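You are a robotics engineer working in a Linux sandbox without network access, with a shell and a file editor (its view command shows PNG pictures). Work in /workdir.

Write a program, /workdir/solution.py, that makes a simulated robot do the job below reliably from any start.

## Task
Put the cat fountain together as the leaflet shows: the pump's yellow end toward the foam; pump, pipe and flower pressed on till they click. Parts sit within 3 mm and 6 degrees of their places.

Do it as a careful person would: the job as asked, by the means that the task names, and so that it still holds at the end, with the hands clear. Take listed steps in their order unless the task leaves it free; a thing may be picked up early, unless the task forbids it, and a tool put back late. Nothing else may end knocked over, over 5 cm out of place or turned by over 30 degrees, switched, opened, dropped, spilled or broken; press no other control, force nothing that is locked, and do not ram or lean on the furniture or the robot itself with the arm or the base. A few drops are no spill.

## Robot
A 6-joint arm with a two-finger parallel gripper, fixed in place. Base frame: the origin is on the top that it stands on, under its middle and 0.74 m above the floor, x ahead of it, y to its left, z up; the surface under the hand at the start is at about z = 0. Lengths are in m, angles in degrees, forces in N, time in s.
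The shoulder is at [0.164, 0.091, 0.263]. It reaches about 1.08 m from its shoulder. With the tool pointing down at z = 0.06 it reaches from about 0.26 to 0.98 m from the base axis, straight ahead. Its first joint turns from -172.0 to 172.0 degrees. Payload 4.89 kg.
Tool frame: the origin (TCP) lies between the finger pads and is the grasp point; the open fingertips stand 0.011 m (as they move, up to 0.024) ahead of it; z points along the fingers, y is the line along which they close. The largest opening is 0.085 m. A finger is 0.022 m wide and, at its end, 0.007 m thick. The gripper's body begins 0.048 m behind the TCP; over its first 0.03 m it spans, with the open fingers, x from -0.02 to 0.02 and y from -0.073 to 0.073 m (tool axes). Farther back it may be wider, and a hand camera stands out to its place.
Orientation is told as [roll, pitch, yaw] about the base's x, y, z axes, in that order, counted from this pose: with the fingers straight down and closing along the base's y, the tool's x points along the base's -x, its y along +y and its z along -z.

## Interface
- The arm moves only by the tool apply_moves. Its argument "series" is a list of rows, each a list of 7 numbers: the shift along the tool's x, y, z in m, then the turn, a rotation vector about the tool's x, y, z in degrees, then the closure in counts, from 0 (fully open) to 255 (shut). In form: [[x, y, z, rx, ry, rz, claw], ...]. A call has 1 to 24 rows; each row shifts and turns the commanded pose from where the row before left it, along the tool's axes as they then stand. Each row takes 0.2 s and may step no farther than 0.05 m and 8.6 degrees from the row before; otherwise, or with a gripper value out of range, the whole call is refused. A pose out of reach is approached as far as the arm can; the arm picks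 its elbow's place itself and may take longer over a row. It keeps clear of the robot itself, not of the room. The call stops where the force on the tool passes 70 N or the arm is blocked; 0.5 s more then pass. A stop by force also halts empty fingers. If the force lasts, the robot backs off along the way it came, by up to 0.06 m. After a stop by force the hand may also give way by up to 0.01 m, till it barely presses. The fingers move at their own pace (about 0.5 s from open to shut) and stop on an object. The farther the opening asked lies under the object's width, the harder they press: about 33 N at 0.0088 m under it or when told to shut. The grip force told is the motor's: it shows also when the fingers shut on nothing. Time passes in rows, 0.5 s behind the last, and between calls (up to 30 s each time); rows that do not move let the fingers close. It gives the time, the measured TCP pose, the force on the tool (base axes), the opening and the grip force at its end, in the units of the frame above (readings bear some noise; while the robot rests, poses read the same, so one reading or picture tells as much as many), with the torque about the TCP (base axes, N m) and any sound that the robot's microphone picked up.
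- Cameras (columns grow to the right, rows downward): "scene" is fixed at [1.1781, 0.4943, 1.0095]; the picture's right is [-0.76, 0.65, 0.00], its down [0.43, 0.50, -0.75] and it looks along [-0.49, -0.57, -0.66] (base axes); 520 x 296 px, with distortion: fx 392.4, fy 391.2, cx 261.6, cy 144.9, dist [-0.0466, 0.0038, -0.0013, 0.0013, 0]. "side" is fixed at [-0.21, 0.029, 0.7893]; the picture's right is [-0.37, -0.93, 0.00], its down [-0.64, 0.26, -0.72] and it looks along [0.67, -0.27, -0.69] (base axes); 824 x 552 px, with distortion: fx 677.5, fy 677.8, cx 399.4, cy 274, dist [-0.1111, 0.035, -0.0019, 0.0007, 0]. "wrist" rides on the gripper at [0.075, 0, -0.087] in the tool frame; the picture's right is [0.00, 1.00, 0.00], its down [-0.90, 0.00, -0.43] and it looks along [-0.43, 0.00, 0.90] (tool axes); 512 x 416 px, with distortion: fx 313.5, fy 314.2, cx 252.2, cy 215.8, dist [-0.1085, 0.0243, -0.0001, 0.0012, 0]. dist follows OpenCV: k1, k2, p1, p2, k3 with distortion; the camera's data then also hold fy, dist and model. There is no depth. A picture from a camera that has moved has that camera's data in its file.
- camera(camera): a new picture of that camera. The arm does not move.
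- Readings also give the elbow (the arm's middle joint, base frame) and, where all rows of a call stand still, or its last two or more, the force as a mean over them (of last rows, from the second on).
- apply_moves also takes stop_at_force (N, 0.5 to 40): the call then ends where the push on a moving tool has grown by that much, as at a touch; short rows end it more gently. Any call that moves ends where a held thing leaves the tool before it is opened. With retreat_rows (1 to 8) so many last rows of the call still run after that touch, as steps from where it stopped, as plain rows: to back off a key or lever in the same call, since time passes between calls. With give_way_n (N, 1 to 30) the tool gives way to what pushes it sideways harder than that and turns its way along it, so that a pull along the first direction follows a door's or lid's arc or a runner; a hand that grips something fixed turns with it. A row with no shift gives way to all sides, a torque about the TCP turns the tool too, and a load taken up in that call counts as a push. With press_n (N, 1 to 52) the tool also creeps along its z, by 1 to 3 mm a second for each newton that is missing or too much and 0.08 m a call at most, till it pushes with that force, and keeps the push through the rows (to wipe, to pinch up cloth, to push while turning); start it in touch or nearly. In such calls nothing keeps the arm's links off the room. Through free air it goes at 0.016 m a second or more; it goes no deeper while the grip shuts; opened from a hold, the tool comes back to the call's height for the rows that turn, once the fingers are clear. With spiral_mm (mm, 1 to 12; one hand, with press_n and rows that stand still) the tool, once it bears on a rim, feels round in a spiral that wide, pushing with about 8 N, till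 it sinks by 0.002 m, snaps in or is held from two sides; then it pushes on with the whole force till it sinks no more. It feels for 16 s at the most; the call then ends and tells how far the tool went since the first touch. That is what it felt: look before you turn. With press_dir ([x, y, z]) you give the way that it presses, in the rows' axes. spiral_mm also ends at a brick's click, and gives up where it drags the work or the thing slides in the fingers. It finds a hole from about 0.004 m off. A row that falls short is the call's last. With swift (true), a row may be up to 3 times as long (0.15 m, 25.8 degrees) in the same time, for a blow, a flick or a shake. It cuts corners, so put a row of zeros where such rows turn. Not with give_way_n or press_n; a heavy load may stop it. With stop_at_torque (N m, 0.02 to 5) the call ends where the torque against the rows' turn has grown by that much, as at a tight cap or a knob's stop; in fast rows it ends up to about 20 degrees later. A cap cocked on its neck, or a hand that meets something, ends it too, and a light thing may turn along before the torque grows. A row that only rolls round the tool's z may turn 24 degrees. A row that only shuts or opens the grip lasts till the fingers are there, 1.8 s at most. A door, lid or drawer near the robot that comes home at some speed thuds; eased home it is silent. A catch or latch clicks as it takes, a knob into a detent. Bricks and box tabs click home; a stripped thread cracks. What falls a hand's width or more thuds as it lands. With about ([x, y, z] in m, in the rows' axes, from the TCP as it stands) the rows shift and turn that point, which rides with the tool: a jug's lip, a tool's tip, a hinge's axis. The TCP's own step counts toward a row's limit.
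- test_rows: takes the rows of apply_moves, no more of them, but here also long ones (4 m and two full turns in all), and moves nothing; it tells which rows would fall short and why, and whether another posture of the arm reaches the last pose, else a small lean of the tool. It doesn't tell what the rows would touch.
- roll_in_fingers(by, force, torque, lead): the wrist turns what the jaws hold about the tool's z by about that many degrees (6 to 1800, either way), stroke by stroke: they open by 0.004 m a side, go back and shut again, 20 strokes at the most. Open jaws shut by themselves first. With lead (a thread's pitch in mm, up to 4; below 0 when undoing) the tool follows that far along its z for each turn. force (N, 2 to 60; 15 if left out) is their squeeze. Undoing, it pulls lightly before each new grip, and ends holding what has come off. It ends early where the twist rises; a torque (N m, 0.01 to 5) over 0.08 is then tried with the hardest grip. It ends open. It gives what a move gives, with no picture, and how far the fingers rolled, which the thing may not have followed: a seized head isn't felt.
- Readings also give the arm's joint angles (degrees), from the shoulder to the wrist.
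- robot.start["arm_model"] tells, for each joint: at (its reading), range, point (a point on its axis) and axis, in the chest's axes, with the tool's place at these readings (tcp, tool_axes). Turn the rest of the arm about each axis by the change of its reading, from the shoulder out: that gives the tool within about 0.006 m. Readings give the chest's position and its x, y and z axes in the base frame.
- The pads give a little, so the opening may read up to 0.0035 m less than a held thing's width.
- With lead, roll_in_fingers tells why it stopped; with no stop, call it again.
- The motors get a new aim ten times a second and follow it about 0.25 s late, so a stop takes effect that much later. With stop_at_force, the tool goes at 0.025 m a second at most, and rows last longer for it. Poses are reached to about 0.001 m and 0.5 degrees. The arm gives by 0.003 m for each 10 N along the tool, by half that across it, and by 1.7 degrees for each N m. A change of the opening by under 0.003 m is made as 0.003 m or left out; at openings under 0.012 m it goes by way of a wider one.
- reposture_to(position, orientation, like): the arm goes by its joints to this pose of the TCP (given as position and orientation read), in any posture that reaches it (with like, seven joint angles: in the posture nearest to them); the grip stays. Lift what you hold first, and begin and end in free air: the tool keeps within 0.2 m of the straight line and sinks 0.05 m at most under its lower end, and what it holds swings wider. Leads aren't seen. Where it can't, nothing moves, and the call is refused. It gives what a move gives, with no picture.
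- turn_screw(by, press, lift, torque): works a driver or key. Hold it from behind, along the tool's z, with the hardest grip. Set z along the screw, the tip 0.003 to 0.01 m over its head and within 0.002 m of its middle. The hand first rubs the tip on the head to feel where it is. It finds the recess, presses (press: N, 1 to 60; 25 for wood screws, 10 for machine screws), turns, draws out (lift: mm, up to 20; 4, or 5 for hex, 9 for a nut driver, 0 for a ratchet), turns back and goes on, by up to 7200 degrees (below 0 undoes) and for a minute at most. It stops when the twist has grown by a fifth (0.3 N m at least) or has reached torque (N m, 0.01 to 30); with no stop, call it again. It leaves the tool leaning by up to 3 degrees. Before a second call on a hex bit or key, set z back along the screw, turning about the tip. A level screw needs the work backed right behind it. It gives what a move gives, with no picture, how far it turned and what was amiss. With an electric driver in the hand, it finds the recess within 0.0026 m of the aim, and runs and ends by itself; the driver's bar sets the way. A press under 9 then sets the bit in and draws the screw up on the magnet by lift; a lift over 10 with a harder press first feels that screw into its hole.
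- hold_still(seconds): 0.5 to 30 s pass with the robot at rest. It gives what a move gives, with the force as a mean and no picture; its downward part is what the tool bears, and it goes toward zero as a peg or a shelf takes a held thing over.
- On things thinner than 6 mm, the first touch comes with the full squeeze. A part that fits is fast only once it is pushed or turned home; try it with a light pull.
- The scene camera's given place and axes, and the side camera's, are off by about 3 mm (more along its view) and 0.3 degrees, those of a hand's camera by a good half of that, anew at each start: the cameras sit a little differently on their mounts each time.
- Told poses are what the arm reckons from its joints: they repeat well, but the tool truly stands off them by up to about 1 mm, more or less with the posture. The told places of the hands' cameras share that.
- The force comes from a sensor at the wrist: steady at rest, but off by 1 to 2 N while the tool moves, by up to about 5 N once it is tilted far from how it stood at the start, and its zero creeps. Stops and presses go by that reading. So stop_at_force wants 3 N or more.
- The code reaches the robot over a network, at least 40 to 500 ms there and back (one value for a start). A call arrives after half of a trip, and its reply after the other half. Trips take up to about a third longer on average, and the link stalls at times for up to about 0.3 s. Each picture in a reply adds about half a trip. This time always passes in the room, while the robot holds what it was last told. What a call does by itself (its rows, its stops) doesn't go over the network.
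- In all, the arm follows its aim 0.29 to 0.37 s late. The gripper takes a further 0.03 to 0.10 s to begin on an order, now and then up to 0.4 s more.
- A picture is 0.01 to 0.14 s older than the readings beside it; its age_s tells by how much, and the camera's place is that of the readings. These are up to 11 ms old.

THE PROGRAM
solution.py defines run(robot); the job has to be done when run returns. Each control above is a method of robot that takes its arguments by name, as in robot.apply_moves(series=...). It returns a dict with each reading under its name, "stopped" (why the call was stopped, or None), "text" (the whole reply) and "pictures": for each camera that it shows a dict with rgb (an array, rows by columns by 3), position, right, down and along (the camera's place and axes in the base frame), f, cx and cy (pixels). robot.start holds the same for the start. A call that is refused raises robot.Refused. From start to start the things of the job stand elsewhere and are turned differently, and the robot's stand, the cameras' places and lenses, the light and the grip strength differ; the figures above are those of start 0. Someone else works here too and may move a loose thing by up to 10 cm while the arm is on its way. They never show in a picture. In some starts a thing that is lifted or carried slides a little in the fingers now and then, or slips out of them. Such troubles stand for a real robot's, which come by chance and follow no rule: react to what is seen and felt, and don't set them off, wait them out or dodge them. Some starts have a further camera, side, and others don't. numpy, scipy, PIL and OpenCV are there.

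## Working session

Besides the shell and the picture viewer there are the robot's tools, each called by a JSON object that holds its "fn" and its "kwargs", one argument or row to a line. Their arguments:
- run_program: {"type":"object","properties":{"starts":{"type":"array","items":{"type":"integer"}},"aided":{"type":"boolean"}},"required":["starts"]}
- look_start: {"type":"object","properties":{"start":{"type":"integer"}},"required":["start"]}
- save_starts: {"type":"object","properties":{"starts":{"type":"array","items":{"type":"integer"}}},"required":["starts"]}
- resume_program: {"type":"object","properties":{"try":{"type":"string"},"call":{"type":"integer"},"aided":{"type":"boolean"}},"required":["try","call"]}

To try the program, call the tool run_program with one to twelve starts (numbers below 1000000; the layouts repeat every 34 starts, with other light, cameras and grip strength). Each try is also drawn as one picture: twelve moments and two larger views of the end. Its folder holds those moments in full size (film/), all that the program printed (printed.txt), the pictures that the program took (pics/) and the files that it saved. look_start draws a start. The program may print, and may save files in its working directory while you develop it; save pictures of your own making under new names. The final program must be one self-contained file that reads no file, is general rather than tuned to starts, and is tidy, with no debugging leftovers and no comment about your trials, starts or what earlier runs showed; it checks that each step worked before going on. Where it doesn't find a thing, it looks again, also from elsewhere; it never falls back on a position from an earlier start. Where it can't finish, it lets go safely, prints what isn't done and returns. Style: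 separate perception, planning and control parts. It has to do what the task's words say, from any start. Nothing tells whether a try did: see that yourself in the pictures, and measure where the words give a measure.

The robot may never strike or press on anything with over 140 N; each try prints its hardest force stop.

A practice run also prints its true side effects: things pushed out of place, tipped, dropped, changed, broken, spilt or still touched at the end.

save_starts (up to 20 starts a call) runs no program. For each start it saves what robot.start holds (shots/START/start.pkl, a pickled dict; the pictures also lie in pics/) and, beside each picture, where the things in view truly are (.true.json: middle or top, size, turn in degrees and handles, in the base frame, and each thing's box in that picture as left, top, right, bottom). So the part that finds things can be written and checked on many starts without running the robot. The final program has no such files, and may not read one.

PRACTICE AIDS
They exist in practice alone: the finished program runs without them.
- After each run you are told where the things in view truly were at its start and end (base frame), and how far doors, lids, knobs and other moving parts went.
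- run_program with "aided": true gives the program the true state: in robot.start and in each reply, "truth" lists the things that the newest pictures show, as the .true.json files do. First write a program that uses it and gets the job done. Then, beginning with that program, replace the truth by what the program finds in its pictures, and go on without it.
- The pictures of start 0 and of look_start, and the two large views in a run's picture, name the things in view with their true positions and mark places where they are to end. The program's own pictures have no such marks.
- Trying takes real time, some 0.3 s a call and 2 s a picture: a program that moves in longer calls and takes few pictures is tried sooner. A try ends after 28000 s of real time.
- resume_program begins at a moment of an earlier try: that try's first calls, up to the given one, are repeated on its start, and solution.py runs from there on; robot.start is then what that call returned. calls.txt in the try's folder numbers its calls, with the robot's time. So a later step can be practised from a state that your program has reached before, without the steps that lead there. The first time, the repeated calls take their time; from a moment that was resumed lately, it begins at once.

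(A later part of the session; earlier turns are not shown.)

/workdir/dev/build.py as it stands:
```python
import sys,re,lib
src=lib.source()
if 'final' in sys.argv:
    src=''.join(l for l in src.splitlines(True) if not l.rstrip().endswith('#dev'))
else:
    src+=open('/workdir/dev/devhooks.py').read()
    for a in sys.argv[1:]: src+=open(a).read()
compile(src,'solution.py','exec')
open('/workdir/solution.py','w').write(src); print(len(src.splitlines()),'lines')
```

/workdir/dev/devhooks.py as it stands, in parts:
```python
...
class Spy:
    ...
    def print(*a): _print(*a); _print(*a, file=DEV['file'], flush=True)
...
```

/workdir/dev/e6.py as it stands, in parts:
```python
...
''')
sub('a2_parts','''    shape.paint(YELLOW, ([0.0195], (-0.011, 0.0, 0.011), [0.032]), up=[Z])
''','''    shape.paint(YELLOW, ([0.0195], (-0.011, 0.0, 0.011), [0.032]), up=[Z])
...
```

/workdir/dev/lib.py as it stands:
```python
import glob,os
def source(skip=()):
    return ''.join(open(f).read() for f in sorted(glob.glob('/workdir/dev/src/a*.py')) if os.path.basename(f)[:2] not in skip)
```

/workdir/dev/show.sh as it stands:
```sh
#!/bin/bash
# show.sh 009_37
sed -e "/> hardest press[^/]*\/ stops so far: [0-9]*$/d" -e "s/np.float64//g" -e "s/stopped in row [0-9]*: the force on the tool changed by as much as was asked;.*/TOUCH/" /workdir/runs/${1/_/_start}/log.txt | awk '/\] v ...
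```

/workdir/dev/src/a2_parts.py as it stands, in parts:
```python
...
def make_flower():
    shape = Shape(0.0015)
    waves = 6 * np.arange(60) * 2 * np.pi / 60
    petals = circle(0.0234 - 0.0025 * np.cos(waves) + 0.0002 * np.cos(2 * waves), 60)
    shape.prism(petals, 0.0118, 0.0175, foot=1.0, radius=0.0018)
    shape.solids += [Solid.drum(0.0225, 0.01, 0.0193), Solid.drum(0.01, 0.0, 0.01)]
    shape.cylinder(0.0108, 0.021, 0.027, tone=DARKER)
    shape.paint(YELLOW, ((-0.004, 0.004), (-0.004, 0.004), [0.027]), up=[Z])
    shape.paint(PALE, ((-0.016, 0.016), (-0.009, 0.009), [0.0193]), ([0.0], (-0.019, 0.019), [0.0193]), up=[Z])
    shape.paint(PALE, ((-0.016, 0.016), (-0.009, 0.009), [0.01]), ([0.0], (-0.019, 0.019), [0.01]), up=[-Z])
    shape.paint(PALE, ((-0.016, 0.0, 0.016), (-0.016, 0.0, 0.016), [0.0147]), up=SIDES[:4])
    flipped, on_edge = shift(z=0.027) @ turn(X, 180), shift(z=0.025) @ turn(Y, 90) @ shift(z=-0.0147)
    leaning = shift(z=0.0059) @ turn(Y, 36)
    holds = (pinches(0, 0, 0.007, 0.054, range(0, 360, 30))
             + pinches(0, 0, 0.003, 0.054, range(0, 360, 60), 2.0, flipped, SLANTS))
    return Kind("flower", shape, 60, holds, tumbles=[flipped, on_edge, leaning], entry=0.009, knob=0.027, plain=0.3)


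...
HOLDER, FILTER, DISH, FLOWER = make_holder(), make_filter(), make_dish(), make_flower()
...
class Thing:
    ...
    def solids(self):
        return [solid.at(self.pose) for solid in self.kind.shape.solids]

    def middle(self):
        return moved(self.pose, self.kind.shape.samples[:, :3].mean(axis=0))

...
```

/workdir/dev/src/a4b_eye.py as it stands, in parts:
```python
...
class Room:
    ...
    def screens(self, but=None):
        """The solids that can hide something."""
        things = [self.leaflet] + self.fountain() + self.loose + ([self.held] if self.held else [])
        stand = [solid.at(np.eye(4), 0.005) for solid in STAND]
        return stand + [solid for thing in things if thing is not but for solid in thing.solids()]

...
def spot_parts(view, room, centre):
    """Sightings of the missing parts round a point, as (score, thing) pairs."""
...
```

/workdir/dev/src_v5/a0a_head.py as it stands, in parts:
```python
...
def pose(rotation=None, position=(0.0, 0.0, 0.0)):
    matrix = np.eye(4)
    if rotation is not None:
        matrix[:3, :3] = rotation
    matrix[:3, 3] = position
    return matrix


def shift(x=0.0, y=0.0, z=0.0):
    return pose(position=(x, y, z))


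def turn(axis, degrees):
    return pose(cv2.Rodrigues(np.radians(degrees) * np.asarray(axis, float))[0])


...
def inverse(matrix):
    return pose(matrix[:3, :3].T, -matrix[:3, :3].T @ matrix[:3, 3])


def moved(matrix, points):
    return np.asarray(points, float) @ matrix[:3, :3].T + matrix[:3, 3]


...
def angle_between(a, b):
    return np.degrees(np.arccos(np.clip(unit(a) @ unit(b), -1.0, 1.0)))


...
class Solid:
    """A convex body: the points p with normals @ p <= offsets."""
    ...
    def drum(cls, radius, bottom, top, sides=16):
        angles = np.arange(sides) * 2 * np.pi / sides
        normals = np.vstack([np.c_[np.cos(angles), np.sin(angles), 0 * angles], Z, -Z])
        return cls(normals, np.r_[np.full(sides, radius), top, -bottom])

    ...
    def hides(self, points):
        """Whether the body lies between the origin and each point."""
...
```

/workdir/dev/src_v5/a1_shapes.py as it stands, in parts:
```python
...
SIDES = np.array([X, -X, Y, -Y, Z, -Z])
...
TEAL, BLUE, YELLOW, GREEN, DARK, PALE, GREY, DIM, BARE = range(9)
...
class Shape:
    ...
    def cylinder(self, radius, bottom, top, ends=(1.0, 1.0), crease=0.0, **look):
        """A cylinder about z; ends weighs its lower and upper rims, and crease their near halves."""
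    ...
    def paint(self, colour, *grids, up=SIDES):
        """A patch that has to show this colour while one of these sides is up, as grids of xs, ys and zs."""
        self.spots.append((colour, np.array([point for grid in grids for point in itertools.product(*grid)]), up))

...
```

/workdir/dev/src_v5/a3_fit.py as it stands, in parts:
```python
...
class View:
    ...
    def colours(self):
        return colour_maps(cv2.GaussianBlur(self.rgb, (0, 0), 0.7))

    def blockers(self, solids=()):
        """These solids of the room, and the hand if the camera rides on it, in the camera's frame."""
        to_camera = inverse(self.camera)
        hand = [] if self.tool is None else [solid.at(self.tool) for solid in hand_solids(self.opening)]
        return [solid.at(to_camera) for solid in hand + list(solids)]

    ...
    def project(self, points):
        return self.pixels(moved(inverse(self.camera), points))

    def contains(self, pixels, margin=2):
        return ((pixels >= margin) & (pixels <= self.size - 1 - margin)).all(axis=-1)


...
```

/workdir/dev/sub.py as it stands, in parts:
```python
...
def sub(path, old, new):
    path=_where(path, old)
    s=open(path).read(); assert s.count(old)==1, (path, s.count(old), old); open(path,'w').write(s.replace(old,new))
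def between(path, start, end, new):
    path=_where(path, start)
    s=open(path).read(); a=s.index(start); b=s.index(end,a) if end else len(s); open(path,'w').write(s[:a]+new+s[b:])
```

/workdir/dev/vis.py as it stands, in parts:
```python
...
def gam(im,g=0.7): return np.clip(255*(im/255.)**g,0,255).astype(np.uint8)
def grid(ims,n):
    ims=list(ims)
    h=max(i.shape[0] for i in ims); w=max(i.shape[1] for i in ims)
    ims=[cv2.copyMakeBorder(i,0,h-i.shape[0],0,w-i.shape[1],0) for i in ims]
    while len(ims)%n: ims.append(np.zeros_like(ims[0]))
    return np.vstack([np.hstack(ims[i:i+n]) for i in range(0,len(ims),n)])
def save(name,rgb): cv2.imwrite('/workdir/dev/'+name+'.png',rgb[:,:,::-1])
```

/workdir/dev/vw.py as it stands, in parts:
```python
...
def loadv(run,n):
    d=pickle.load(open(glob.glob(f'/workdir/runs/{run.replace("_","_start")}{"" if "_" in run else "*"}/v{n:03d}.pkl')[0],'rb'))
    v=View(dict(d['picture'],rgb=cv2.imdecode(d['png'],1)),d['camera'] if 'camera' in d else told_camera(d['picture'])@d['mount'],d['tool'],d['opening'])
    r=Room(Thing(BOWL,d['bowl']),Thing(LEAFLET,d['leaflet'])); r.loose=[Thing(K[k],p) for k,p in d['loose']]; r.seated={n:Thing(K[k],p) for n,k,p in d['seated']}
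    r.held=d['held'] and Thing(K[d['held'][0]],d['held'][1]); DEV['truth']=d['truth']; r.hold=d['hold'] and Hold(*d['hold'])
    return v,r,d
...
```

```bash
cd /workdir/dev; cat src/a9_job.py
```

```text
# ======================================================================================
# Control: the job
# ======================================================================================

# Where a part is tried over its seat, one after the other: x, y and yaw.
AROUND = ((0, 1), (0, -1), (1, 0), (-1, 0), (0.7, 0.7), (-0.7, -0.7), (0.7, -0.7), (-0.7, 0.7))
RINGS = ((0.0, 1, 0.0), (0.0007, 4, 0.0), (0.0008, 4, 0.3), (0.0016, 8, -0.3), (0.0027, 8, 0.0))
TRIALS = [(size * x, size * y, yaw) for size, count, yaw in RINGS for x, y in AROUND[:count]]


class Job:
    """Fetches and fits the parts one after the other, and mends what goes wrong."""

    ATTEMPTS = 10

    def __init__(self, robot):
        self.arm = Arm(robot)
        self.scout = Scout(robot, self.arm)
        self.room = None
        self.done = []
        self.grasp = None      # the tool in the held part's frame, as last known for sure
        self.origin = None     # where the part in work was last on the table
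        self.banned = []       # tool poses at which taking or leaving a part has failed

    def assemble(self):
        self.arm.set_opening(WIDEST, wait=False)
        self.scout.find_room()
        self.room = self.scout.room
        self.persist("bowl", self.scout.measure_bowl)
        self.persist("parts", lambda: self.scout.search(self.room.bowl.pose[:3, 3], 0.5))
        for step in STEPS:
            self.origin, self.banned = self.room.bowl.pose, []
            self.persist(step.name, lambda: self.fit(step))
            if step.kind.knob:
                self.persist(step.name, lambda: self.press_home(step))
            if step.kind is FLOWER:
                self.persist(step.name, lambda: self.turn_square(step))
            self.done.append(step.name)

    def persist(self, name, action):
        for _ in range(self.ATTEMPTS):
            try:
                return action()
            except Setback as setback:
                print(f"{name}: {setback}")
                self.recover()
        raise Setback(f"gave up on the {name}")

    def fit(self, step):
        """Brings a step's part to its seat, by way of stopovers where that is needed."""
        for _ in range(4):
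            if step.name in self.room.seated:
                return
            thing = self.locate(step.kind)
            transfer, direct = plan_transfer(self.room, thing, step, self.banned)
            if transfer is None:
                self.make_room(thing)
                raise Setback("there is no way to take the part there")
            log("PLAN", step.name, direct, transfer.cost, tilt(thing.pose @ transfer.hold.tool), tilt(transfer.target @ transfer.hold.tool))  #dev
            self.take(thing, transfer)
            try:
                if direct:
                    return self.insert(step, transfer.target)
                self.put_down(transfer.target)
            except Blocked:
                self.banned.append(transfer.target @ transfer.hold.tool)
                raise
        raise Setback("the part does not come to lie as it should")

    def make_room(self, thing):
        """For a part that cannot be taken: moves aside what crowds it, plans less warily, and looks for it anew."""
        room = self.room
        other, transfer = plan_clearing(room, thing)
        if other:
            log("CLEARING", other.kind.name, transfer.cost)  #dev
            self.take(other, transfer)
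            self.put_down(transfer.target)
        self.origin, self.banned, room.berth = thing.pose, [], max(0.002, room.berth - 0.005)
        room.loose.remove(thing)

    def locate(self, kind):
        """The nearest part of a kind. If none is found, the whole table is looked over afresh."""
        room = self.room
        if kind in room.missing():
            self.scout.search(self.origin[:3, 3], 0.15, kind)
        if kind in room.missing() and kind in room.fallen:
            self.scout.search_perches(kind, self.origin)
        if not any(thing.kind is kind for thing in room.loose):
            room.loose = []
            room.fallen.add(kind)
            self.scout.search(self.origin[:3, 3], 0.5)
        things = [thing for thing in room.loose if thing.kind is kind]
        if not things:
            raise Setback("the part was not found")
        return min(things, key=lambda thing: distance(thing.pose, self.origin))

    # Taking a part

    def take(self, thing, transfer):
        arm, scout, room, hold = self.arm, self.scout, self.room, transfer.hold
        self.origin, rise = thing.pose, rise_from(room, thing)
        arm.set_opening(transfer.opening, wait=False)
        space, pick = scout.space(), thing.pose @ hold.tool
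        back = next((back for back in (0.11, 0.08, 0.06) if space.least_clearance(
            pick @ shift(z=-back), pick @ shift(z=-BACK_OFF)) > 0.002), BACK_OFF)
        self.banned.append(pick)
        scout.travel(pick @ shift(z=-back))
        scout.confirm(thing)
        for _ in range(3):
            arm.move(thing.pose @ hold.tool @ shift(z=-BACK_OFF))
            if scout.confirm(thing):
                break
        self.origin, pick = thing.pose, thing.pose @ hold.tool
        arm.move(pick @ shift(z=0.005 - BACK_OFF))
        if arm.feel(pick, 6.0, 0.005):
            arm.move(pick @ shift(z=-BACK_OFF))
            raise Setback("the fingers met something")
        arm.set_opening(0.62 * hold.width if thing.kind.soft else 0.0)
        log("gripped", arm.opening, hold.width, arm.grip_force)  #dev
        if not self.grips(thing.kind, hold):
            arm.set_opening(transfer.opening)
            arm.move(pick @ shift(z=-BACK_OFF))
            raise Setback("the fingers did not close on the part")
        self.banned.pop()
        room.loose.remove(thing)
        miss = inverse(pick) @ arm.tool
        self.grasp = hold.tool @ shift(miss[0, 3], 0.0, miss[2, 3]) @ turn(Y, rotation_vector(miss)[1])
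        room.held, room.hold, thing.perched = thing, hold._replace(tool=self.grasp), False
        arm.follow(plan_lift(scout.space(), arm.aim, rise))
        self.check_hold()

    def grips(self, kind, hold):
        if kind.soft:
            return self.arm.opening > self.arm.asked_opening() + 0.0008
        return abs(self.arm.opening - hold.width + 0.001) < 0.004

    def check_hold(self):
        """Measures the part in the fingers and gives the picture; it is a setback if the part is gone."""
        room, view = self.room, self.scout.shoot()
        found, slid = measure_held(view, room, view.tool @ inverse(self.grasp))
        if slid or found.score < 0.25:
            self.arm.wait()
        if not self.grips(room.held.kind, room.hold):
            self.origin = room.held.pose
            self.abandon()
            raise Setback("the part has left the fingers")
        if found.score >= 0.25:
            room.held.pose = found.pose
            room.hold = room.hold._replace(tool=inverse(found.pose) @ view.tool)
            swing = turn_between(self.grasp, room.hold.tool)
            self.grasp = room.hold.tool if slid else self.grasp
            if swing > 22:
                raise Setback("the part has swung round in the fingers")
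        return view

    def abandon(self):
        """Gives up the held part. What is still between the fingers is first lowered on to what is beneath it."""
        arm, room = self.arm, self.room
        room.fallen.add(room.held.kind)
        room.held = None
        if arm.opening > arm.asked_opening() + 0.002:
            for _ in range(8):
                if arm.feel(raised(arm.aim, -0.04)):
                    break
            arm.set_opening(arm.opening + 0.012)
        arm.move(plan_retreat(self.scout.space(), arm.aim))

    # Putting it down

    def let_go(self, opening):
        arm, room, thing = self.arm, self.room, self.room.held
        thing.pose = arm.tool @ inverse(room.hold.tool)
        arm.set_opening(opening)
        room.held = None
        return thing

    def put_down(self, place):
        """Leaves the held part on the table, at this place if it can be, else at a free one nearby."""
        arm, room, kind = self.arm, self.room, self.room.held.kind
        place, opening = plan_release(room.hold, resting_sites(room, kind, place))
        if place is None:
            raise Setback("there is no place to put the part down")
        self.scout.travel(lifted(place @ room.hold.tool))
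        self.check_hold()
        arm.move(raised(place, 0.012) @ room.hold.tool)
        arm.feel(raised(place, -0.008) @ room.hold.tool, 4.0, 0.002)
        thing = self.let_go(opening)
        thing.pose = self.origin = place
        room.loose.append(thing)
        arm.move(arm.aim @ shift(z=-BACK_OFF), 0.015)

    def insert(self, step, planned):
        """Carries the held part over its seat, feeds it in, lets go and looks at the result."""
        arm, room, kind = self.arm, self.room, step.kind
        variant = inverse(room.seat(step)) @ planned
        hover = hover_height(kind, planned)
        self.scout.travel(plan_peek(self.scout.space(), kind, raised(planned, hover), room.hold))
        self.check_both(rough=True)
        arm.move(raised(room.seat(step) @ variant, hover) @ room.hold.tool)
        level = kind.entry
        for trial in TRIALS:
            arm.move(raised(room.seat(step) @ variant, level + 0.008) @ room.hold.tool)
            self.check_both()
            seat = room.seat(step) @ variant
            _, opening = plan_release(room.hold, [seat_site(room, step, seat, room.obstacles())])
            if opening is None:
                raise Setback("the part cannot go in as it is held")
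            clicks = arm.clicks
            level = self.feed(kind, seat @ flat_pose(*trial), level + 0.003)
            if level is None:
                break
        else:
            raise Blocked("the part does not go in")
        if kind.knob and arm.clicks == clicks and tilt(arm.aim) < 15:
            arm.press_till_click(38.0, 0.004)
        thing = self.let_go(opening)
        thing.clicked = arm.clicks > clicks
        room.loose.append(thing)
        arm.move(arm.aim @ shift(z=-BACK_OFF), 0.015)
        self.inspect(step, thing)

    def check_both(self, rough=False):
        """Measures the held part and the bowl in one picture."""
        if not self.scout.track_fountain(self.check_hold(), rough):
            raise Setback("the bowl has been moved")

    def feed(self, kind, seat, height):
        """Lowers the held part from this height. Gives None if it goes in, else the height at which it catches."""
        arm, hold = self.arm, self.room.hold
        arm.move(raised(seat, height) @ hold.tool)
        for force in kind.pushes:
            touched = arm.feel(raised(seat, -0.006) @ hold.tool, force, 0.001 if kind.soft else 0.002)
            error = inverse(seat) @ arm.tool @ inverse(hold.tool)
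            log("touch", kind.name, error[:3, 3] * 1e3, rotation_vector(error), arm.force, touched)  #dev
            if not touched:
                raise Blocked("the part has not met its seat")
            if error[2, 3] < (0.0035 if kind.knob else 0.0024):
                return None
        if not kind.large:
            return kind.entry
        self.check_hold()  # a large part swings in the fingers where its edge catches
        return float(np.clip(error[2, 3], 0.003, kind.entry))

    def inspect(self, step, thing):
        """Looks at a part that was left in the bowl, and records it as seated if it is."""
        arm, room = self.arm, self.room
        if self.scout.space().least_clearance(arm.aim, raised(arm.aim, 0.04)) > 0.002:
            arm.move(raised(arm.aim, 0.04))
        view = self.scout.shoot()
        flat = measure_flat(view, room, thing, nearest_variant(step.kind, room.seat(step), thing.pose))
        askew = measure_askew(view, thing, room.screens(thing))
        room.loose.remove(thing)
        room.seated[step.name], thing.pose = thing, flat.pose
        self.scout.track_fountain(view)
        thing.pose = nearest_variant(step.kind, flat.pose, room.bowl.pose)
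        log("CHECK", step.name, *[x for f in (flat, askew) for e in [inverse(nearest_variant(step.kind, room.bowl.pose @ step.seat, f.pose)) @ f.pose] for x in (e[:3, 3] * 1e3, rotation_vector(e), f.score)], thing.clicked)  #dev
        needed = max(0.25, (0.95 if step.kind.large else 0.7) * askew.score)
        sits = any(found.score > needed and room.is_seat(step, found.pose) for found in (flat, askew))
        if not sits and not thing.clicked:
            del room.seated[step.name]
            thing.pose, thing.perched = askew.pose, True
            room.loose.append(thing)
            raise Setback("the part does not sit right")

    def press_home(self, step):
        """Presses on a part that has not clicked yet with the shut fingertips."""
        arm, thing = self.arm, self.room.seated[step.name]
        if thing.clicked:
            return
        tool = plan_press(self.room, thing)
        if tool is None:
            raise Setback("the fingertips cannot get at the part")
        self.scout.travel(raised(tool, 0.03))
        arm.set_opening(0.0)
        clicks = arm.clicks
        arm.move(raised(tool, 0.008))
        if arm.feel(raised(tool, -0.006)) and arm.clicks == clicks:
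            log("top", (arm.tool[2, 3] - tool[2, 3]) * 1e3)  #dev
            arm.press_till_click(45.0, 0.005)
        thing.clicked = arm.clicks > clicks
        if thing.clicked and step.base:
            thing.pose = nearest_variant(step.kind, self.room.seat(step), thing.pose)
        arm.move(raised(tool, 0.03), 0.01)
        arm.set_opening(0.05, wait=False)
        self.scout.review_fountain()
        if not thing.clicked:
            raise Setback("the part has not clicked")

    def turn_square(self, step):
        """A round joint clicks at any angle, so the part is turned afterwards if it is not square with the bowl."""
        arm, room, thing = self.arm, self.room, self.room.seated[step.name]
        view = self.scout.review_fountain()
        seat = nearest_variant(step.kind, room.seat(step), thing.pose)
        thing.pose = max((measure_flat(view, room, thing, seat @ turn(Z, yaw)) for yaw in (0, -20, 20)),
                         key=lambda found: found.score).pose
        seat = pose(nearest_variant(step.kind, seat, thing.pose)[:3, :3], thing.pose[:3, 3])
        log("SQUARE", rotation_vector(inverse(seat) @ thing.pose)[2], off_truth(FLOWER, thing.pose))  #dev
        if turn_between(seat, thing.pose) < 3:
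            return
        source, target = (Site(step.kind, where, room.obstacles(thing), 0.001) for where in (thing.pose, seat))
        transfer = best_transfer(step.kind.holds, source, [target])
        if transfer is None:
            raise Setback("the fingers cannot get at the part")
        arm.set_opening(transfer.opening, wait=False)
        self.scout.travel(thing.pose @ transfer.hold.tool @ shift(z=-BACK_OFF))
        if not arm.feel(thing.pose @ transfer.hold.tool, 6.0, 0.005):
            arm.set_opening(0.0)
            arm.move(seat @ transfer.hold.tool)
            arm.set_opening(transfer.opening)
        arm.move(arm.aim @ shift(z=-BACK_OFF), 0.015)
        raise Setback("the part sat crooked")

    # After a setback

    def recover(self):
        """Gets the hand empty and clear again."""
        for _ in range(4):
            try:
                if self.room.held:
                    self.check_hold()
                    rise = rise_from(self.room, self.room.held)
                    if rise:
                        self.arm.move(raised(self.arm.aim, rise), 0.01)
                    self.put_down(self.origin)
                    self.scout.review_fountain()
                if self.scout.space().clearance(self.arm.aim) < 0.01:
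                    self.arm.move(plan_retreat(self.scout.space(), self.arm.aim))
                return
            except Setback as setback:
                print(f"then: {setback}")
        raise Setback("the hand could not be freed")

    def finish(self):
        """Lets go of what is still held, low over whatever is beneath it, and draws the hand back."""
        arm = self.arm
        try:
            if self.room and self.room.held:
                self.abandon()
            if self.room and self.scout.space().least_clearance(arm.aim, raised(arm.aim, 0.08)) > 0:
                arm.move(raised(arm.aim, 0.08))
        except Setback as setback:
            print(f"drawing back: {setback}")


def run(robot):
    job = Job(robot)
    try:
        job.assemble()
    except (Setback, robot.Refused) as reason:
        print(f"Stopped: {reason}")
    job.finish()
    undone = [step.name for step in STEPS if step.name not in job.done]
    print("Not done: " + ", ".join(undone) if undone else "The fountain is put together.")
```

```bash
cd /workdir/dev; python3 build.py; cat vw.py; cat t_sight.py | head -40; ./show.sh 029_77 | grep -n -E "DROP|flower:" | head -40
```

```text
2281 lines
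import lib,sys,glob,pickle; exec(lib.source()); exec(open('/workdir/dev/devhooks.py').read())
from vis import gam,grid,save
K={k.name:k for k in (BOWL,PUMP,FOAM,PIPE,HOLDER,FILTER,DISH,FLOWER,LEAFLET)}
def loadv(run,n):
    d=pickle.load(open(glob.glob(f'/workdir/runs/{run.replace("_","_start")}{"" if "_" in run else "*"}/v{n:03d}.pkl')[0],'rb'))
    v=View(dict(d['picture'],rgb=cv2.imdecode(d['png'],1)),d['camera'] if 'camera' in d else told_camera(d['picture'])@d['mount'],d['tool'],d['opening'])
    r=Room(Thing(BOWL,d['bowl']),Thing(LEAFLET,d['leaflet'])); r.loose=[Thing(K[k],p) for k,p in d['loose']]; r.seated={n:Thing(K[k],p) for n,k,p in d['seated']}
    r.held=d['held'] and Thing(K[d['held'][0]],d['held'][1]); DEV['truth']=d['truth']; r.hold=d['hold'] and Hold(*d['hold'])
    return v,r,d
def overlay(v,r,things,f=1.5,box=None,g=0.7):
    im=cv2.resize(gam(v.rgb,g),None,fx=f,fy=f,interpolation=cv2.INTER_CUBIC)
    for t in things:
        place=inverse(v.camera)@t.pose; i,p=t.kind.shape.visible(place,v.blockers(r.screens(t)))
        for u in v.pixels(moved(place,p)):
            if np.abs(u).max()<2000: cv2.circle(im,tuple(np.rint(((u+0.5)*f-0.5)*8).astype(int)),7,(255,0,0) if t is not r.held else (255,0,255),-1,cv2.LINE_AA,3)
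    if box: im=im[int(box[1]*f):int(box[3]*f),int(box[0]*f):int(box[2]*f)]
    return np.ascontiguousarray(im)
if __name__=='__main__':
    ims=[]; f=float(sys.argv[2])
    for n in map(int,sys.argv[3:]):
        v,r,d=loadv(sys.argv[1],n); im=overlay(v,r,r.fountain()+r.loose+([r.held] if r.held else []),f)
        cv2.putText(im,f"{n} {d['label']}",(5,18),0,.6,(255,255,0),2); ims.append(im)
    save('a',grid(ims,max(1,int(1600/(512*f)))))
import sys,glob,json,os; A=sys.argv; sys.argv=['x']
exec(open('/workdir/dev/vw.py').read().split("if __name__")[0])
def log(*a): pass
os.makedirs('sight',exist_ok=True)
paths=sorted(sum((glob.glob('/workdir/runs/'+p.replace('_','_start')+'*') for p in A[2:]),[]),reverse=True)
for path in paths[int(A[1])::2]:
    run=path.split('/')[-1].replace('_start','_')
    if not glob.glob(path+'/v008.pkl'): continue
    truth={}; views=[]
    try:
      for n in range(1,30):
        v,r,d=loadv(run,n)
        if 'search' in d['label']: views.append((v,r,d))
        elif views: break
        for k,x in d['truth'].items(): truth[k]=truth.get(k,[])+x
    except Exception as e: print(run,'skip',e); continue
    r=loadv(run,n)[1]; r.seated={}; r.held=None; S=[]; DEV['truth']=truth
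    def err(t):
        o=off_truth(t.kind,t.pose); o=list(map(float,o.split(','))) if o else [999,0,0]
        return 0 if np.hypot(*o[:2])<8 and abs(o[2])<25 else 1 if np.hypot(*o[:2])<45 else 2
    for v,_,d in views[:9]:
        r.loose=[]; c=v.camera; S.append([(float(s),t.kind.name,t.pose,err(t)) for s,t in spot_parts(v,r,c[:3,3]+c[:3,2]*(0.03-c[2,3])/c[2,2])])
    pickle.dump((r.bowl.pose,r.leaflet.pose,S),open(f'sight/{run}.pkl','wb')); print(run,len(S),flush=True)
20:[76] DROP pump t [ 0.51 -0.45  0.05] 67.27 from bowl [ 0.18 -0.06]
34:[105] DROP pump f [ 0.36 -0.49  0.08] 83.5 from bowl [ 0.23 -0.21]
68:[173] DROP foam t [ 0.63 -0.11  0.07] 67.87 from bowl [-0.16  0.06]
88:[244] DROP foam f [ 0.63 -0.11  0.08] 87.77 from bowl [-0.16  0.06]
144:[380] DROP first filter f [ 0.36 -0.49  0.1 ] 82.06 from bowl [ 0.22 -0.21]
169:[445] DROP second filter t [ 0.28 -0.48  0.09] 80.7 from bowl [ 0.22 -0.29]
205:[535] DROP flower f [ 0.36 -0.38  0.09] 82.3 from bowl [ 0.12 -0.21]
206:flower: stress drop
229:flower: there is no way to take the part there
232:flower: there is no way to take the part there
243:flower: there is no way to take the part there
246:flower: there is no way to take the part there
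249:flower: there is no way to take the part there
302:flower: there is no way to take the part there
346:flower: there is no way to take the part there
367:flower: there is no way to take the part there
386:flower: there is no way to take the part there
403:flower: there is no way to take the part there
420:flower: there is no way to take the part there
437:flower: there is no way to take the part there
454:flower: there is no way to take the part there
```

{"fn": "run_program", "kwargs": {
  "starts": [86],
  "aided": false
}}

```text
start 86: the program ran to its end; ended at 387 s after 221 calls; force stops 0; side effects: none; picture: runs/030_start86/film.png
truly, at the start (base frame, m): fountain bowl middle [0.348, 0.028, 0.035], turned -146.0 degrees; foam strainer middle [0.138, 0.436, 0.014], turned -132.0 degrees; filter holder middle [0.421, -0.229, 0.015], turned -116.0 degrees; carbon filter middle [0.492, 0.143, 0.008], turned 174.0 degrees; carbon filter middle [0.566, 0.096, 0.008], turned -45.0 degrees; drinking dish middle [0.29, 0.272, 0.017], turned -125.0 degrees; fountain pump middle [0.102, 0.338, 0.02], turned 1.0 degrees; riser pipe middle [0.612, 0.012, 0.011], turned 100.0 degrees; flower spout middle [0.738, -0.108, 0.014], turned -102.0 degrees
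truly, at the end (base frame, m): fountain bowl middle [0.35, 0.029, 0.035], turned -146.0 degrees; foam strainer middle [0.316, 0.007, 0.02], turned -146.0 degrees; filter holder middle [0.35, 0.029, 0.063], turned -146.0 degrees; carbon filter middle [0.305, -0.002, 0.06], turned -146.0 degrees; carbon filter middle [0.396, 0.061, 0.06], turned -145.0 degrees; drinking dish middle [0.35, 0.03, 0.081], turned -145.0 degrees; fountain pump middle [0.35, 0.029, 0.026], turned -145.0 degrees; riser pipe middle [0.35, 0.029, 0.076], turned -99.0 degrees; flower spout middle [0.35, 0.029, 0.118], turned -86.0 degrees
The fountain is put together.
```

```bash
cd /workdir/dev; ./show.sh 029_77 | sed -n 204,260p | cut -c1-260; cat crop.py
```

```text
v83 [528] held flower fast [-0.17  0.3  -0.31] [-0.07 -0.3   0.18] [0.53 0.53 0.53 0.55 0.56]
[535] DROP flower f [ 0.36 -0.38  0.09] 82.3 from bowl [ 0.12 -0.21]
flower: stress drop
v84 [542] spot [('flower', 0.37, '-5.2,19.0,-93'), ('flower', 0.36, '20.9,2.3,79'), ('flower', 0.27, '-13.1,-0.4,-95'), ('flower', 0.24, '17.6,-3.4,86')]
[542] missing ['flower'] 0.13
v85 [547] spot []
[547] missing ['flower'] 0.13
v86 [550] spot [('flower', 0.27, '-96.4,-486.8,15'), ('flower', 0.24, '-101.5,-452.4,-164')]
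[550] missing ['flower'] 0.13
v87 [554] spot []
[554] missing ['flower'] 0.13
v88 [559] spot [('flower', 0.24, '-6.2,0.7,24'), ('flower', 0.24, '-6.2,0.7,24')]
[559] missing ['flower'] 0.13
v89 [566] spot []
[566] missing ['flower'] 0.13
v90 [571] spot []
[571] missing ['flower'] 0.13
v91 [577] spot [('flower', 0.33, '14.5,-4.7,90')]
[577] missing ['flower'] 0.13
v92 [583] spot [('flower', 0.27, '522.5,-490.3,2'), ('flower', 0.27, '522.5,-490.3,2'), ('flower', 0.26, '521.6,-490.1,-27'), ('flower', 0.26, '521.6,-490.1,-27')]
[583] missing ['flower'] 0.13
v93 [588] spot []
[588] missing ['flower'] 0.13
v94 [592] spot [('flower', 0.53, '-648.3,-180.1,-44'), ('flower', 0.52, '-622.6,-167.1,144'), ('flower', 0.51, '-656.0,-168.5,-45'), ('flower', 0.51, '-633.4,-151.2,145')]
[592] missing [] 0.13
flower: there is no way to take the part there
v95 [600] spot [('flower', 0.47, '-623.2,-85.2,144'), ('flower', 0.46, '-630.6,-76.5,143'), ('flower', 0.45, '-653.6,-95.8,-31'), ('flower', 0.28, '-695.2,-46.3,-27')]
[600] missing [] 0.13
flower: there is no way to take the part there
v96 [607] spot [('flower', 0.35, '-734.6,78.6,152'), ('flower', 0.35, '-721.8,67.2,152'), ('flower', 0.23, '-674.7,30.2,143')]
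[607] missing ['flower'] 0.13
v97 [611] spot []
[611] missing ['flower'] 0.13
v98 [616] spot [('flower', 0.27, '-745.4,363.9,-44'), ('flower', 0.27, '-757.5,387.7,-44'), ('flower', 0.26, '-767.7,407.3,-51'), ('flower', 0.24, '-730.0,334.2,-46')]
[616] missing ['flower'] 0.13
v99 [620] spot []
[620] missing ['flower'] 0.13
v100 [627] spot [('flower', 0.56, '-624.4,-197.2,140'), ('flower', 0.55, '-655.2,-202.8,-45'), ('flower', 0.54, '-643.1,-222.4,-44'), ('flower', 0.52, '-684.5,-155.2,-46')]
[627] missing [] 0.13
flower: there is no way to take the part there
v101 [634] spot [('flower', 0.51, '-626.1,-108.6,142'), ('flower', 0.49, '-651.4,-125.1,-34'), ('flower', 0.49, '-661.2,-112.5,-33'), ('flower', 0.27, '-680.7,-39.5,138')]
[634] missing [] 0.13
flower: there is no way to take the part there
v102 [640] spot [('flower', 0.49, '-627.0,-81.8,144'), ('flower', 0.46, '-650.2,-101.1,-32'), ('flower', 0.44, '-636.7,-70.4,143'), ('flower', 0.4, '-647.2,-58.2,142')]
[640] missing [] 0.13
flower: there is no way to take the part there
v103 [647] spot [('flower', 0.33, '-738.3,81.7,152')]
[647] missing ['flower'] 0.13
v104 [651] spot []
[651] missing ['flower'] 0.13
v105 [655] spot [('flower', 0.33, '-765.2,407.3,-51'), ('flower', 0.3, '-741.3,359.7,-44'), ('flower', 0.27, '-737.0,417.2,131'), ('flower', 0.23, '-712.2,302.1,-46')]
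[655] missing ['flower'] 0.13
v106 [660] spot []
[660] missing ['flower'] 0.13
v107 [666] spot [('flower', 0.56, '-655.1,-202.9,-44'), ('flower', 0.55, '-642.8,-222.7,-44'), ('flower', 0.52, '-686.3,-152.5,-47'), ('flower', 0.51, '-672.8,-174.3,-45')]
[666] missing ['flower'] 0.13
v108 [671] spot []
import sys; A=sys.argv; sys.argv=['x']
exec(open('/workdir/dev/vw.py').read().split("if __name__")[0])
f=float(A[1]); box=tuple(map(int,A[2].split(','))); ims=[]
for a in A[3:]:
    run,n=a.split(':'); bare=n.endswith('b'); n=int(n.rstrip('b'))
    v,r,d=loadv(run,n); im=overlay(v,r,[] if bare else r.fountain()+r.loose+([r.held] if r.held else []),f,box)
    cv2.putText(im,f"{run} {n} {d['label']}"[:34],(5,18),0,.55,(255,255,0),2); ims.append(im)
save('a',grid(ims,max(1,int(1600/ims[0].shape[1]))))
```

View /workdir/runs/030_start86/film.png

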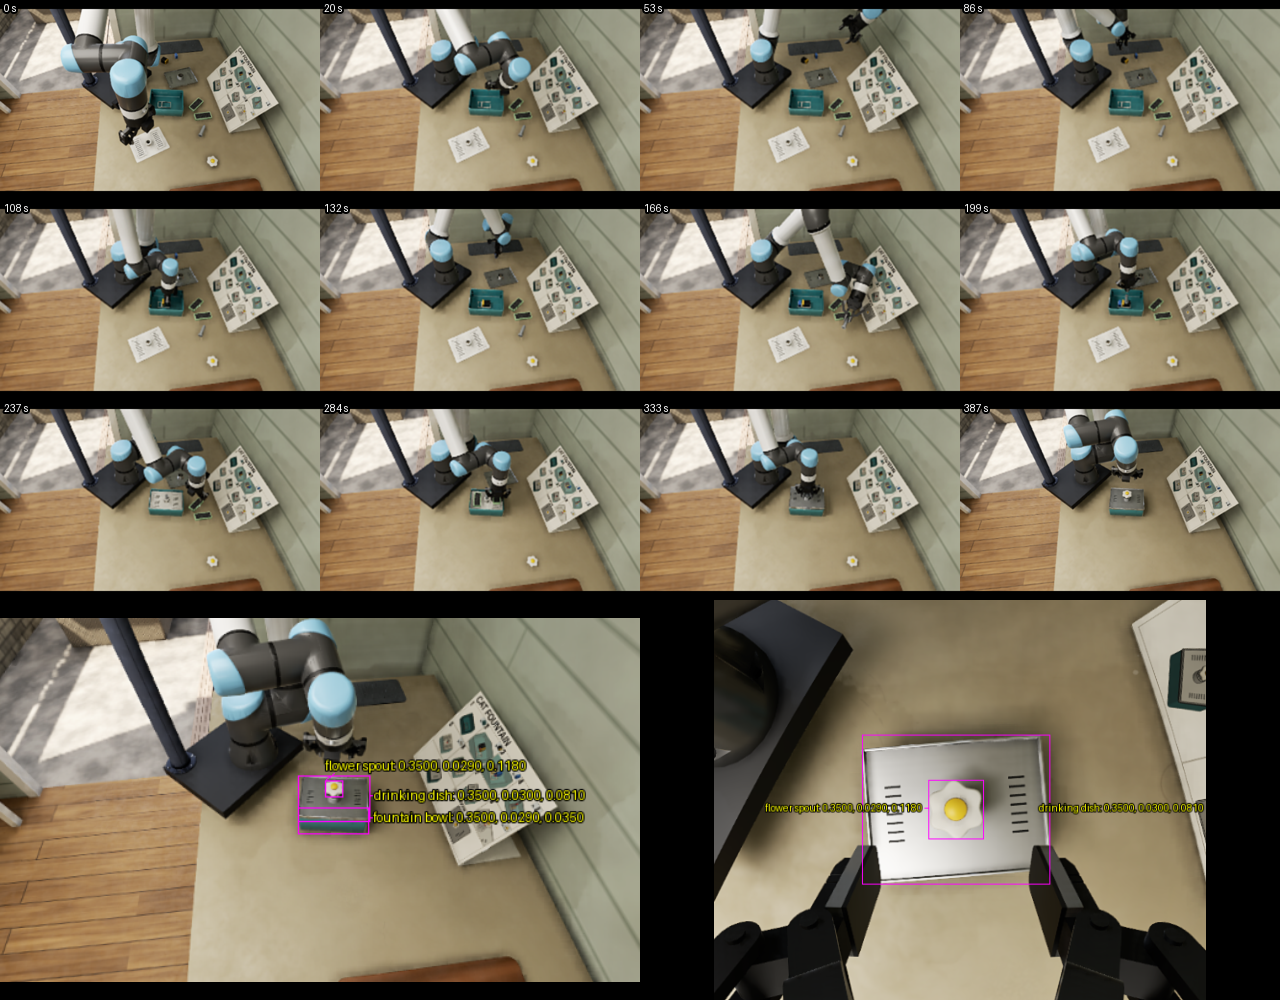

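```bash
cd /workdir/dev; cat > e.py <<'E'
import sys; sys.argv=['x']
exec(open('/workdir/dev/vw.py').read().split("if __name__")[0])
def log(*a): pass
ims=[]
for n in range(84,135):
    try: v,r,d=loadv('029_77',n)
    except Exception: break
    t=d['truth']['flower'][0]; c=np.array(t['centre']); u=v.project(c)
    if v.contains(u,30) and not np.any([s.hides(moved(inverse(v.camera),c[None])) for s in v.blockers(r.screens())]):
        x,y=u.astype(int); b=(max(0,x-45),max(0,y-45),x+45,y+45)
        im=cv2.resize(gam(v.rgb,0.8)[b[1]:b[3],b[0]:b[2]],(270,270),interpolation=cv2.INTER_CUBIC)
        ch=[cv2.resize((np.dstack([v.colours[k]]*3)*255).astype(np.uint8)[b[1]:b[3],b[0]:b[2]],(270,270)) for k in (YELLOW,GREEN,PALE)]
        cv2.putText(im,str(n),(5,18),0,.6,(255,255,0),2); ims+= [im]+ch; print(n,t)
save('a',grid(ims[:24],4))
E
python3 e.py
```

```text
88 {'name': 'flower spout', 'centre': [0.457, -0.126, 0.027], 'size': [0.054, 0.054, 0.028], 'yaw': 74.0, 'tilt': 90, 'foot_top_z': [-0.01, 0.064]}
91 {'name': 'flower spout', 'centre': [0.457, -0.126, 0.027], 'size': [0.054, 0.054, 0.028], 'yaw': 74.0, 'tilt': 90, 'foot_top_z': [-0.01, 0.064]}
109 {'name': 'flower spout', 'centre': [0.457, -0.126, 0.027], 'size': [0.054, 0.054, 0.028], 'yaw': 74.0, 'tilt': 90, 'foot_top_z': [-0.01, 0.064]}
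111 {'name': 'flower spout', 'centre': [0.457, -0.126, 0.027], 'size': [0.054, 0.054, 0.028], 'yaw': 74.0, 'tilt': 90, 'foot_top_z': [-0.01, 0.064]}
128 {'name': 'flower spout', 'centre': [0.457, -0.126, 0.027], 'size': [0.054, 0.054, 0.028], 'yaw': 74.0, 'tilt': 90, 'foot_top_z': [-0.01, 0.064]}
129 {'name': 'flower spout', 'centre': [0.457, -0.126, 0.027], 'size': [0.054, 0.054, 0.028], 'yaw': 74.0, 'tilt': 90, 'foot_top_z': [-0.01, 0.064]}
```

View /workdir/dev/a.png

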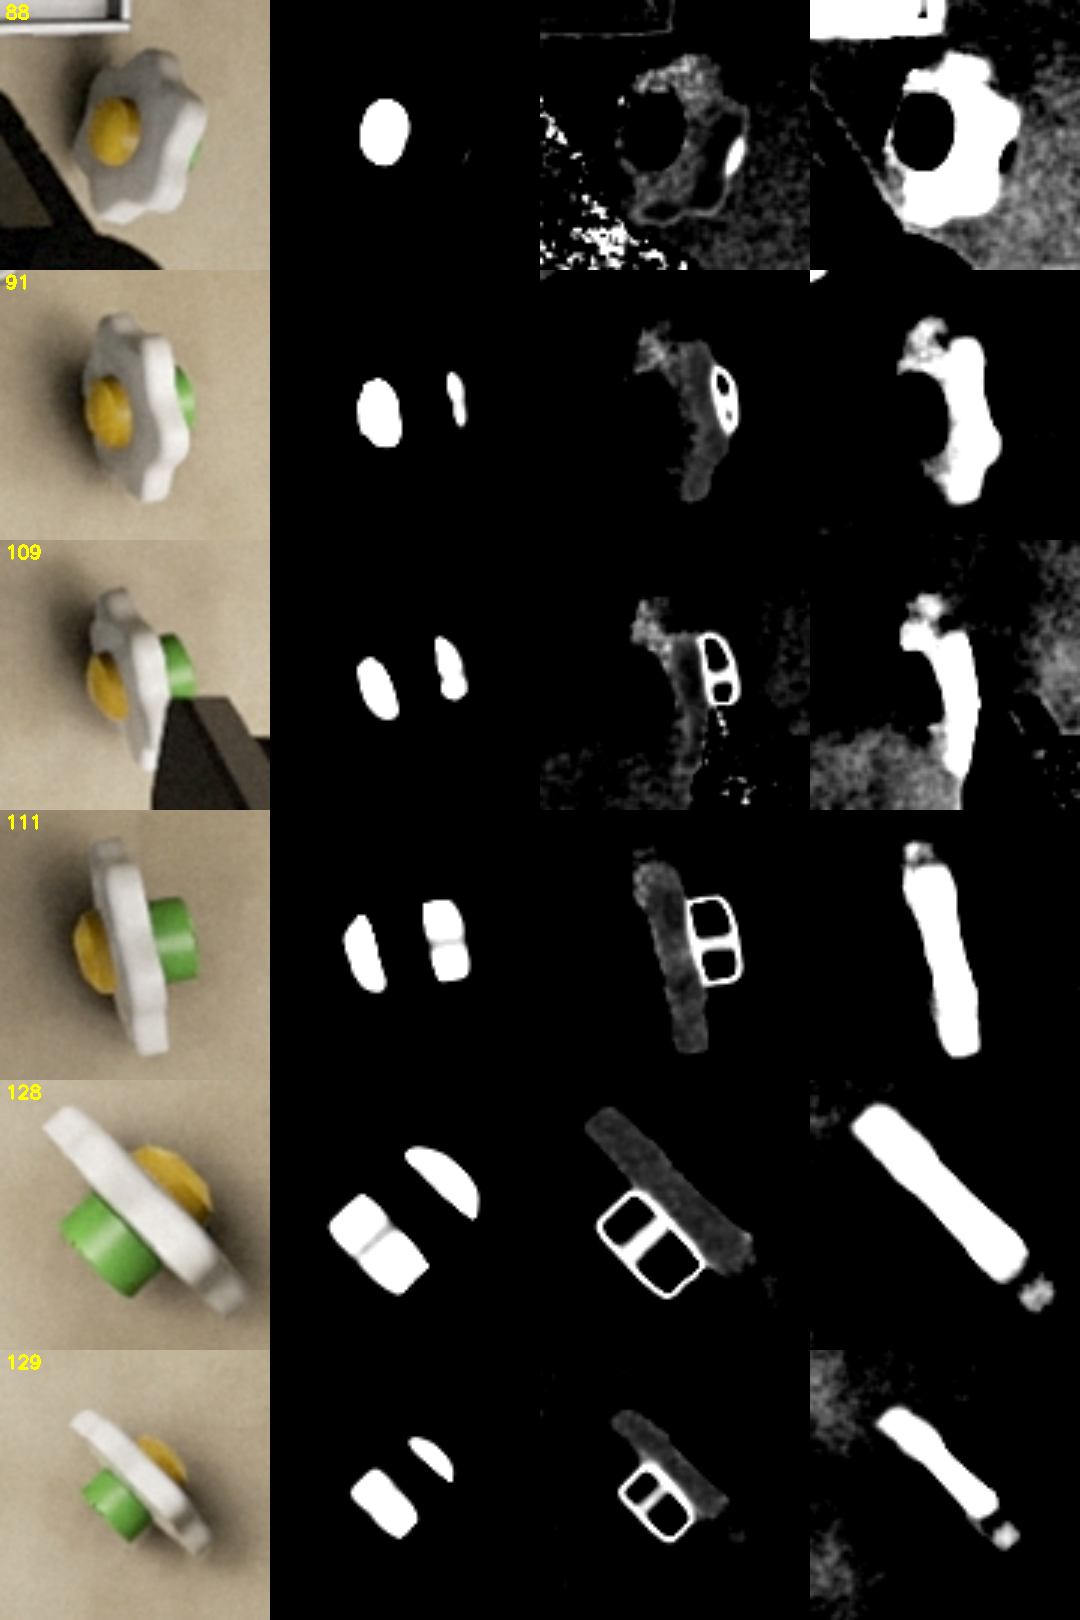

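```bash
cd /workdir/dev; cp -r src src_v6; cat > e1.py <<'E'
from sub import *
sub('a2_parts', '''    shape.solids += [Solid.drum(0.0225, 0.01, 0.0193), Solid.drum(0.01, 0.0, 0.01)]
''','''    shape.solids.append(Solid.drum(0.0225, 0.01, 0.0193))
    shape.cylinder(0.01, 0.0, 0.01, ends=(1, 0))
''')
between('a2_parts', '''    shape.paint(PALE, ((-0.016, 0.016), (-0.009, 0.009), [0.0193])''', '''    leaning = shift''','''    shape.paint(YELLOW, ((-0.005, 0.005), (-0.005, 0.005), [0.0]), up=[-Z])  # the stem is a yellowish green
    shape.paint(YELLOW, ((-0.003, 0.003), (-0.003, 0.003), (0.003, 0.023)), up=SIDES[:4])
    for z, up in ((0.0193, [Z]), (0.01, [-Z]), (0.0147, SIDES[:4])):
        shape.paint(PALE, ((-0.016, 0.016), (-0.009, 0.009), [z]), ([0.0], (-0.019, 0.019), [z]), up=up)
    flipped = shift(z=0.027) @ turn(X, 180)
    on_edge = [shift(z=0.027) @ turn(Y, 90) @ turn(Z, roll) @ shift(z=-0.0147) for roll in (0, 20, 40)]
''')
sub('a2_parts','tumbles=[flipped, on_edge, leaning], entry=0.009, knob=0.027, plain=0.3)','tumbles=[flipped, leaning] + on_edge,\n                entry=0.009, knob=0.027, plain=0.3)')
E
cat sub.py; python3 e1.py; sed -n '/^def make_flower/,/^def make_leaflet/p' src/a2_parts.py
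cat > e.py <<'E'
import sys; sys.argv=['x']
exec(open('/workdir/dev/vw.py').read().split("if __name__")[0])
def log(*a): pass
for n in (84,88,91,92,94,95,100,101,109,111,128,129):
    v,r,d=loadv('029_77',n); r.fallen.add(FLOWER); r.loose=[]; c=v.camera
    S=sorted(spot_parts(v,r,c[:3,3]+c[:3,2]*(0.03-c[2,3])/c[2,2]),key=lambda p:-p[0])[:4]
    print(n,[(round(s,2),np.round((t.middle()-(0.457,-0.126,0.027))*1e3).tolist(),round(angle_between(t.pose[:3,2],Z))) for s,t in S])
E
python3 e.py
```

```text
import glob
def _where(path, text):
    first='/workdir/dev/src/'+path+'.py'
    hits=[f for f in sorted(glob.glob('/workdir/dev/src/a*.py')) if text in open(f).read()]
    assert hits, ('not found', text)
    if first in hits: return first
    assert len(hits)==1, (hits, text)
    return hits[0]
def sub(path, old, new):
    path=_where(path, old)
    s=open(path).read(); assert s.count(old)==1, (path, s.count(old), old); open(path,'w').write(s.replace(old,new))
def between(path, start, end, new):
    path=_where(path, start)
    s=open(path).read(); a=s.index(start); b=s.index(end,a) if end else len(s); open(path,'w').write(s[:a]+new+s[b:])
def make_flower():
    shape = Shape(0.0015)
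    waves = 6 * np.arange(60) * 2 * np.pi / 60
    petals = circle(0.0234 - 0.0025 * np.cos(waves) + 0.0002 * np.cos(2 * waves), 60)
    shape.prism(petals, 0.0118, 0.0175, foot=1.0, radius=0.0018)
    shape.solids.append(Solid.drum(0.0225, 0.01, 0.0193))
    shape.cylinder(0.01, 0.0, 0.01, ends=(1, 0))
    shape.cylinder(0.0108, 0.021, 0.027, tone=DARKER)
    shape.paint(YELLOW, ((-0.004, 0.004), (-0.004, 0.004), [0.027]), up=[Z])
    shape.paint(YELLOW, ((-0.005, 0.005), (-0.005, 0.005), [0.0]), up=[-Z])  # the stem is a yellowish green
    shape.paint(YELLOW, ((-0.003, 0.003), (-0.003, 0.003), (0.003, 0.023)), up=SIDES[:4])
    for z, up in ((0.0193, [Z]), (0.01, [-Z]), (0.0147, SIDES[:4])):
        shape.paint(PALE, ((-0.016, 0.016), (-0.009, 0.009), [z]), ([0.0], (-0.019, 0.019), [z]), up=up)
    flipped = shift(z=0.027) @ turn(X, 180)
    on_edge = [shift(z=0.027) @ turn(Y, 90) @ turn(Z, roll) @ shift(z=-0.0147) for roll in (0, 20, 40)]
    leaning = shift(z=0.0059) @ turn(Y, 36)
    holds = (pinches(0, 0, 0.007, 0.054, range(0, 360, 30))
             + pinches(0, 0, 0.003, 0.054, range(0, 360, 60), 2.0, flipped, SLANTS))
    return Kind("flower", shape, 60, holds, tumbles=[flipped, leaning] + on_edge,
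                entry=0.009, knob=0.027, plain=0.3)


def make_leaflet():
84 [(np.float64(0.26), [2.0, -1.0, -0.0], 90), (np.float64(0.24), [2.0, 0.0, -0.0], 90), (np.float64(0.24), [3.0, 1.0, -0.0], 90), (np.float64(0.2), [3.0, 0.0, -0.0], 90)]
88 [(np.float64(0.16), [13.0, -5.0, -9.0], 36), (np.float64(0.14), [6.0, 4.0, 0.0], 90), (np.float64(0.13), [-4.0, 1.0, 0.0], 90), (np.float64(0.12), [-5.0, 1.0, -0.0], 90)]
91 [(np.float64(0.17), [1.0, -1.0, -9.0], 36), (np.float64(0.17), [1.0, -1.0, 0.0], 90), (np.float64(0.14), [-2.0, 3.0, -0.0], 90), (np.float64(0.13), [1.0, 1.0, -0.0], 90)]
92 [(np.float64(0.05), [511.0, -492.0, -9.0], 36)]
94 [(np.float64(0.25), [-630.0, -181.0, 0.0], 90), (np.float64(0.25), [-626.0, -189.0, 0.0], 90), (np.float64(0.24), [-624.0, -189.0, 0.0], 90), (np.float64(0.24), [-636.0, -173.0, 0.0], 90)]
95 [(np.float64(0.22), [-645.0, -82.0, -0.0], 90), (np.float64(0.21), [-645.0, -82.0, -0.0], 90), (np.float64(0.2), [-643.0, -85.0, -0.0], 90), (np.float64(0.18), [-642.0, -87.0, -0.0], 90)]
100 [(np.float64(0.26), [-657.0, -171.0, 0.0], 90), (np.float64(0.25), [-665.0, -160.0, -0.0], 90), (np.float64(0.25), [-653.0, -178.0, -0.0], 90), (np.float64(0.25), [-653.0, -179.0, -0.0], 90)]
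101 [(np.float64(0.25), [-646.0, -107.0, -0.0], 90), (np.float64(0.24), [-644.0, -109.0, -0.0], 90), (np.float64(0.24), [-646.0, -107.0, 0.0], 90), (np.float64(0.21), [-642.0, -113.0, 0.0], 90)]
109 [(np.float64(0.39), [1.0, -1.0, -0.0], 90), (np.float64(0.24), [1.0, -2.0, 0.0], 90), (np.float64(0.2), [1.0, -1.0, 0.0], 90), (np.float64(0.18), [-3.0, 1.0, -0.0], 90)]
111 [(np.float64(0.41), [2.0, -1.0, 0.0], 90), (np.float64(0.4), [2.0, -1.0, 0.0], 90), (np.float64(0.39), [2.0, -1.0, 0.0], 90), (np.float64(0.32), [2.0, -1.0, -0.0], 90)]
128 [(np.float64(0.4), [3.0, -0.0, -0.0], 90), (np.float64(0.39), [2.0, -1.0, -0.0], 90), (np.float64(0.37), [3.0, -0.0, -0.0], 90), (np.float64(0.35), [2.0, -1.0, -0.0], 90)]
129 [(np.float64(0.34), [2.0, 0.0, 0.0], 90), (np.float64(0.31), [3.0, -0.0, -0.0], 90), (np.float64(0.29), [3.0, -0.0, 0.0], 90), (np.float64(0.17), [3.0, -2.0, -0.0], 90)]
```

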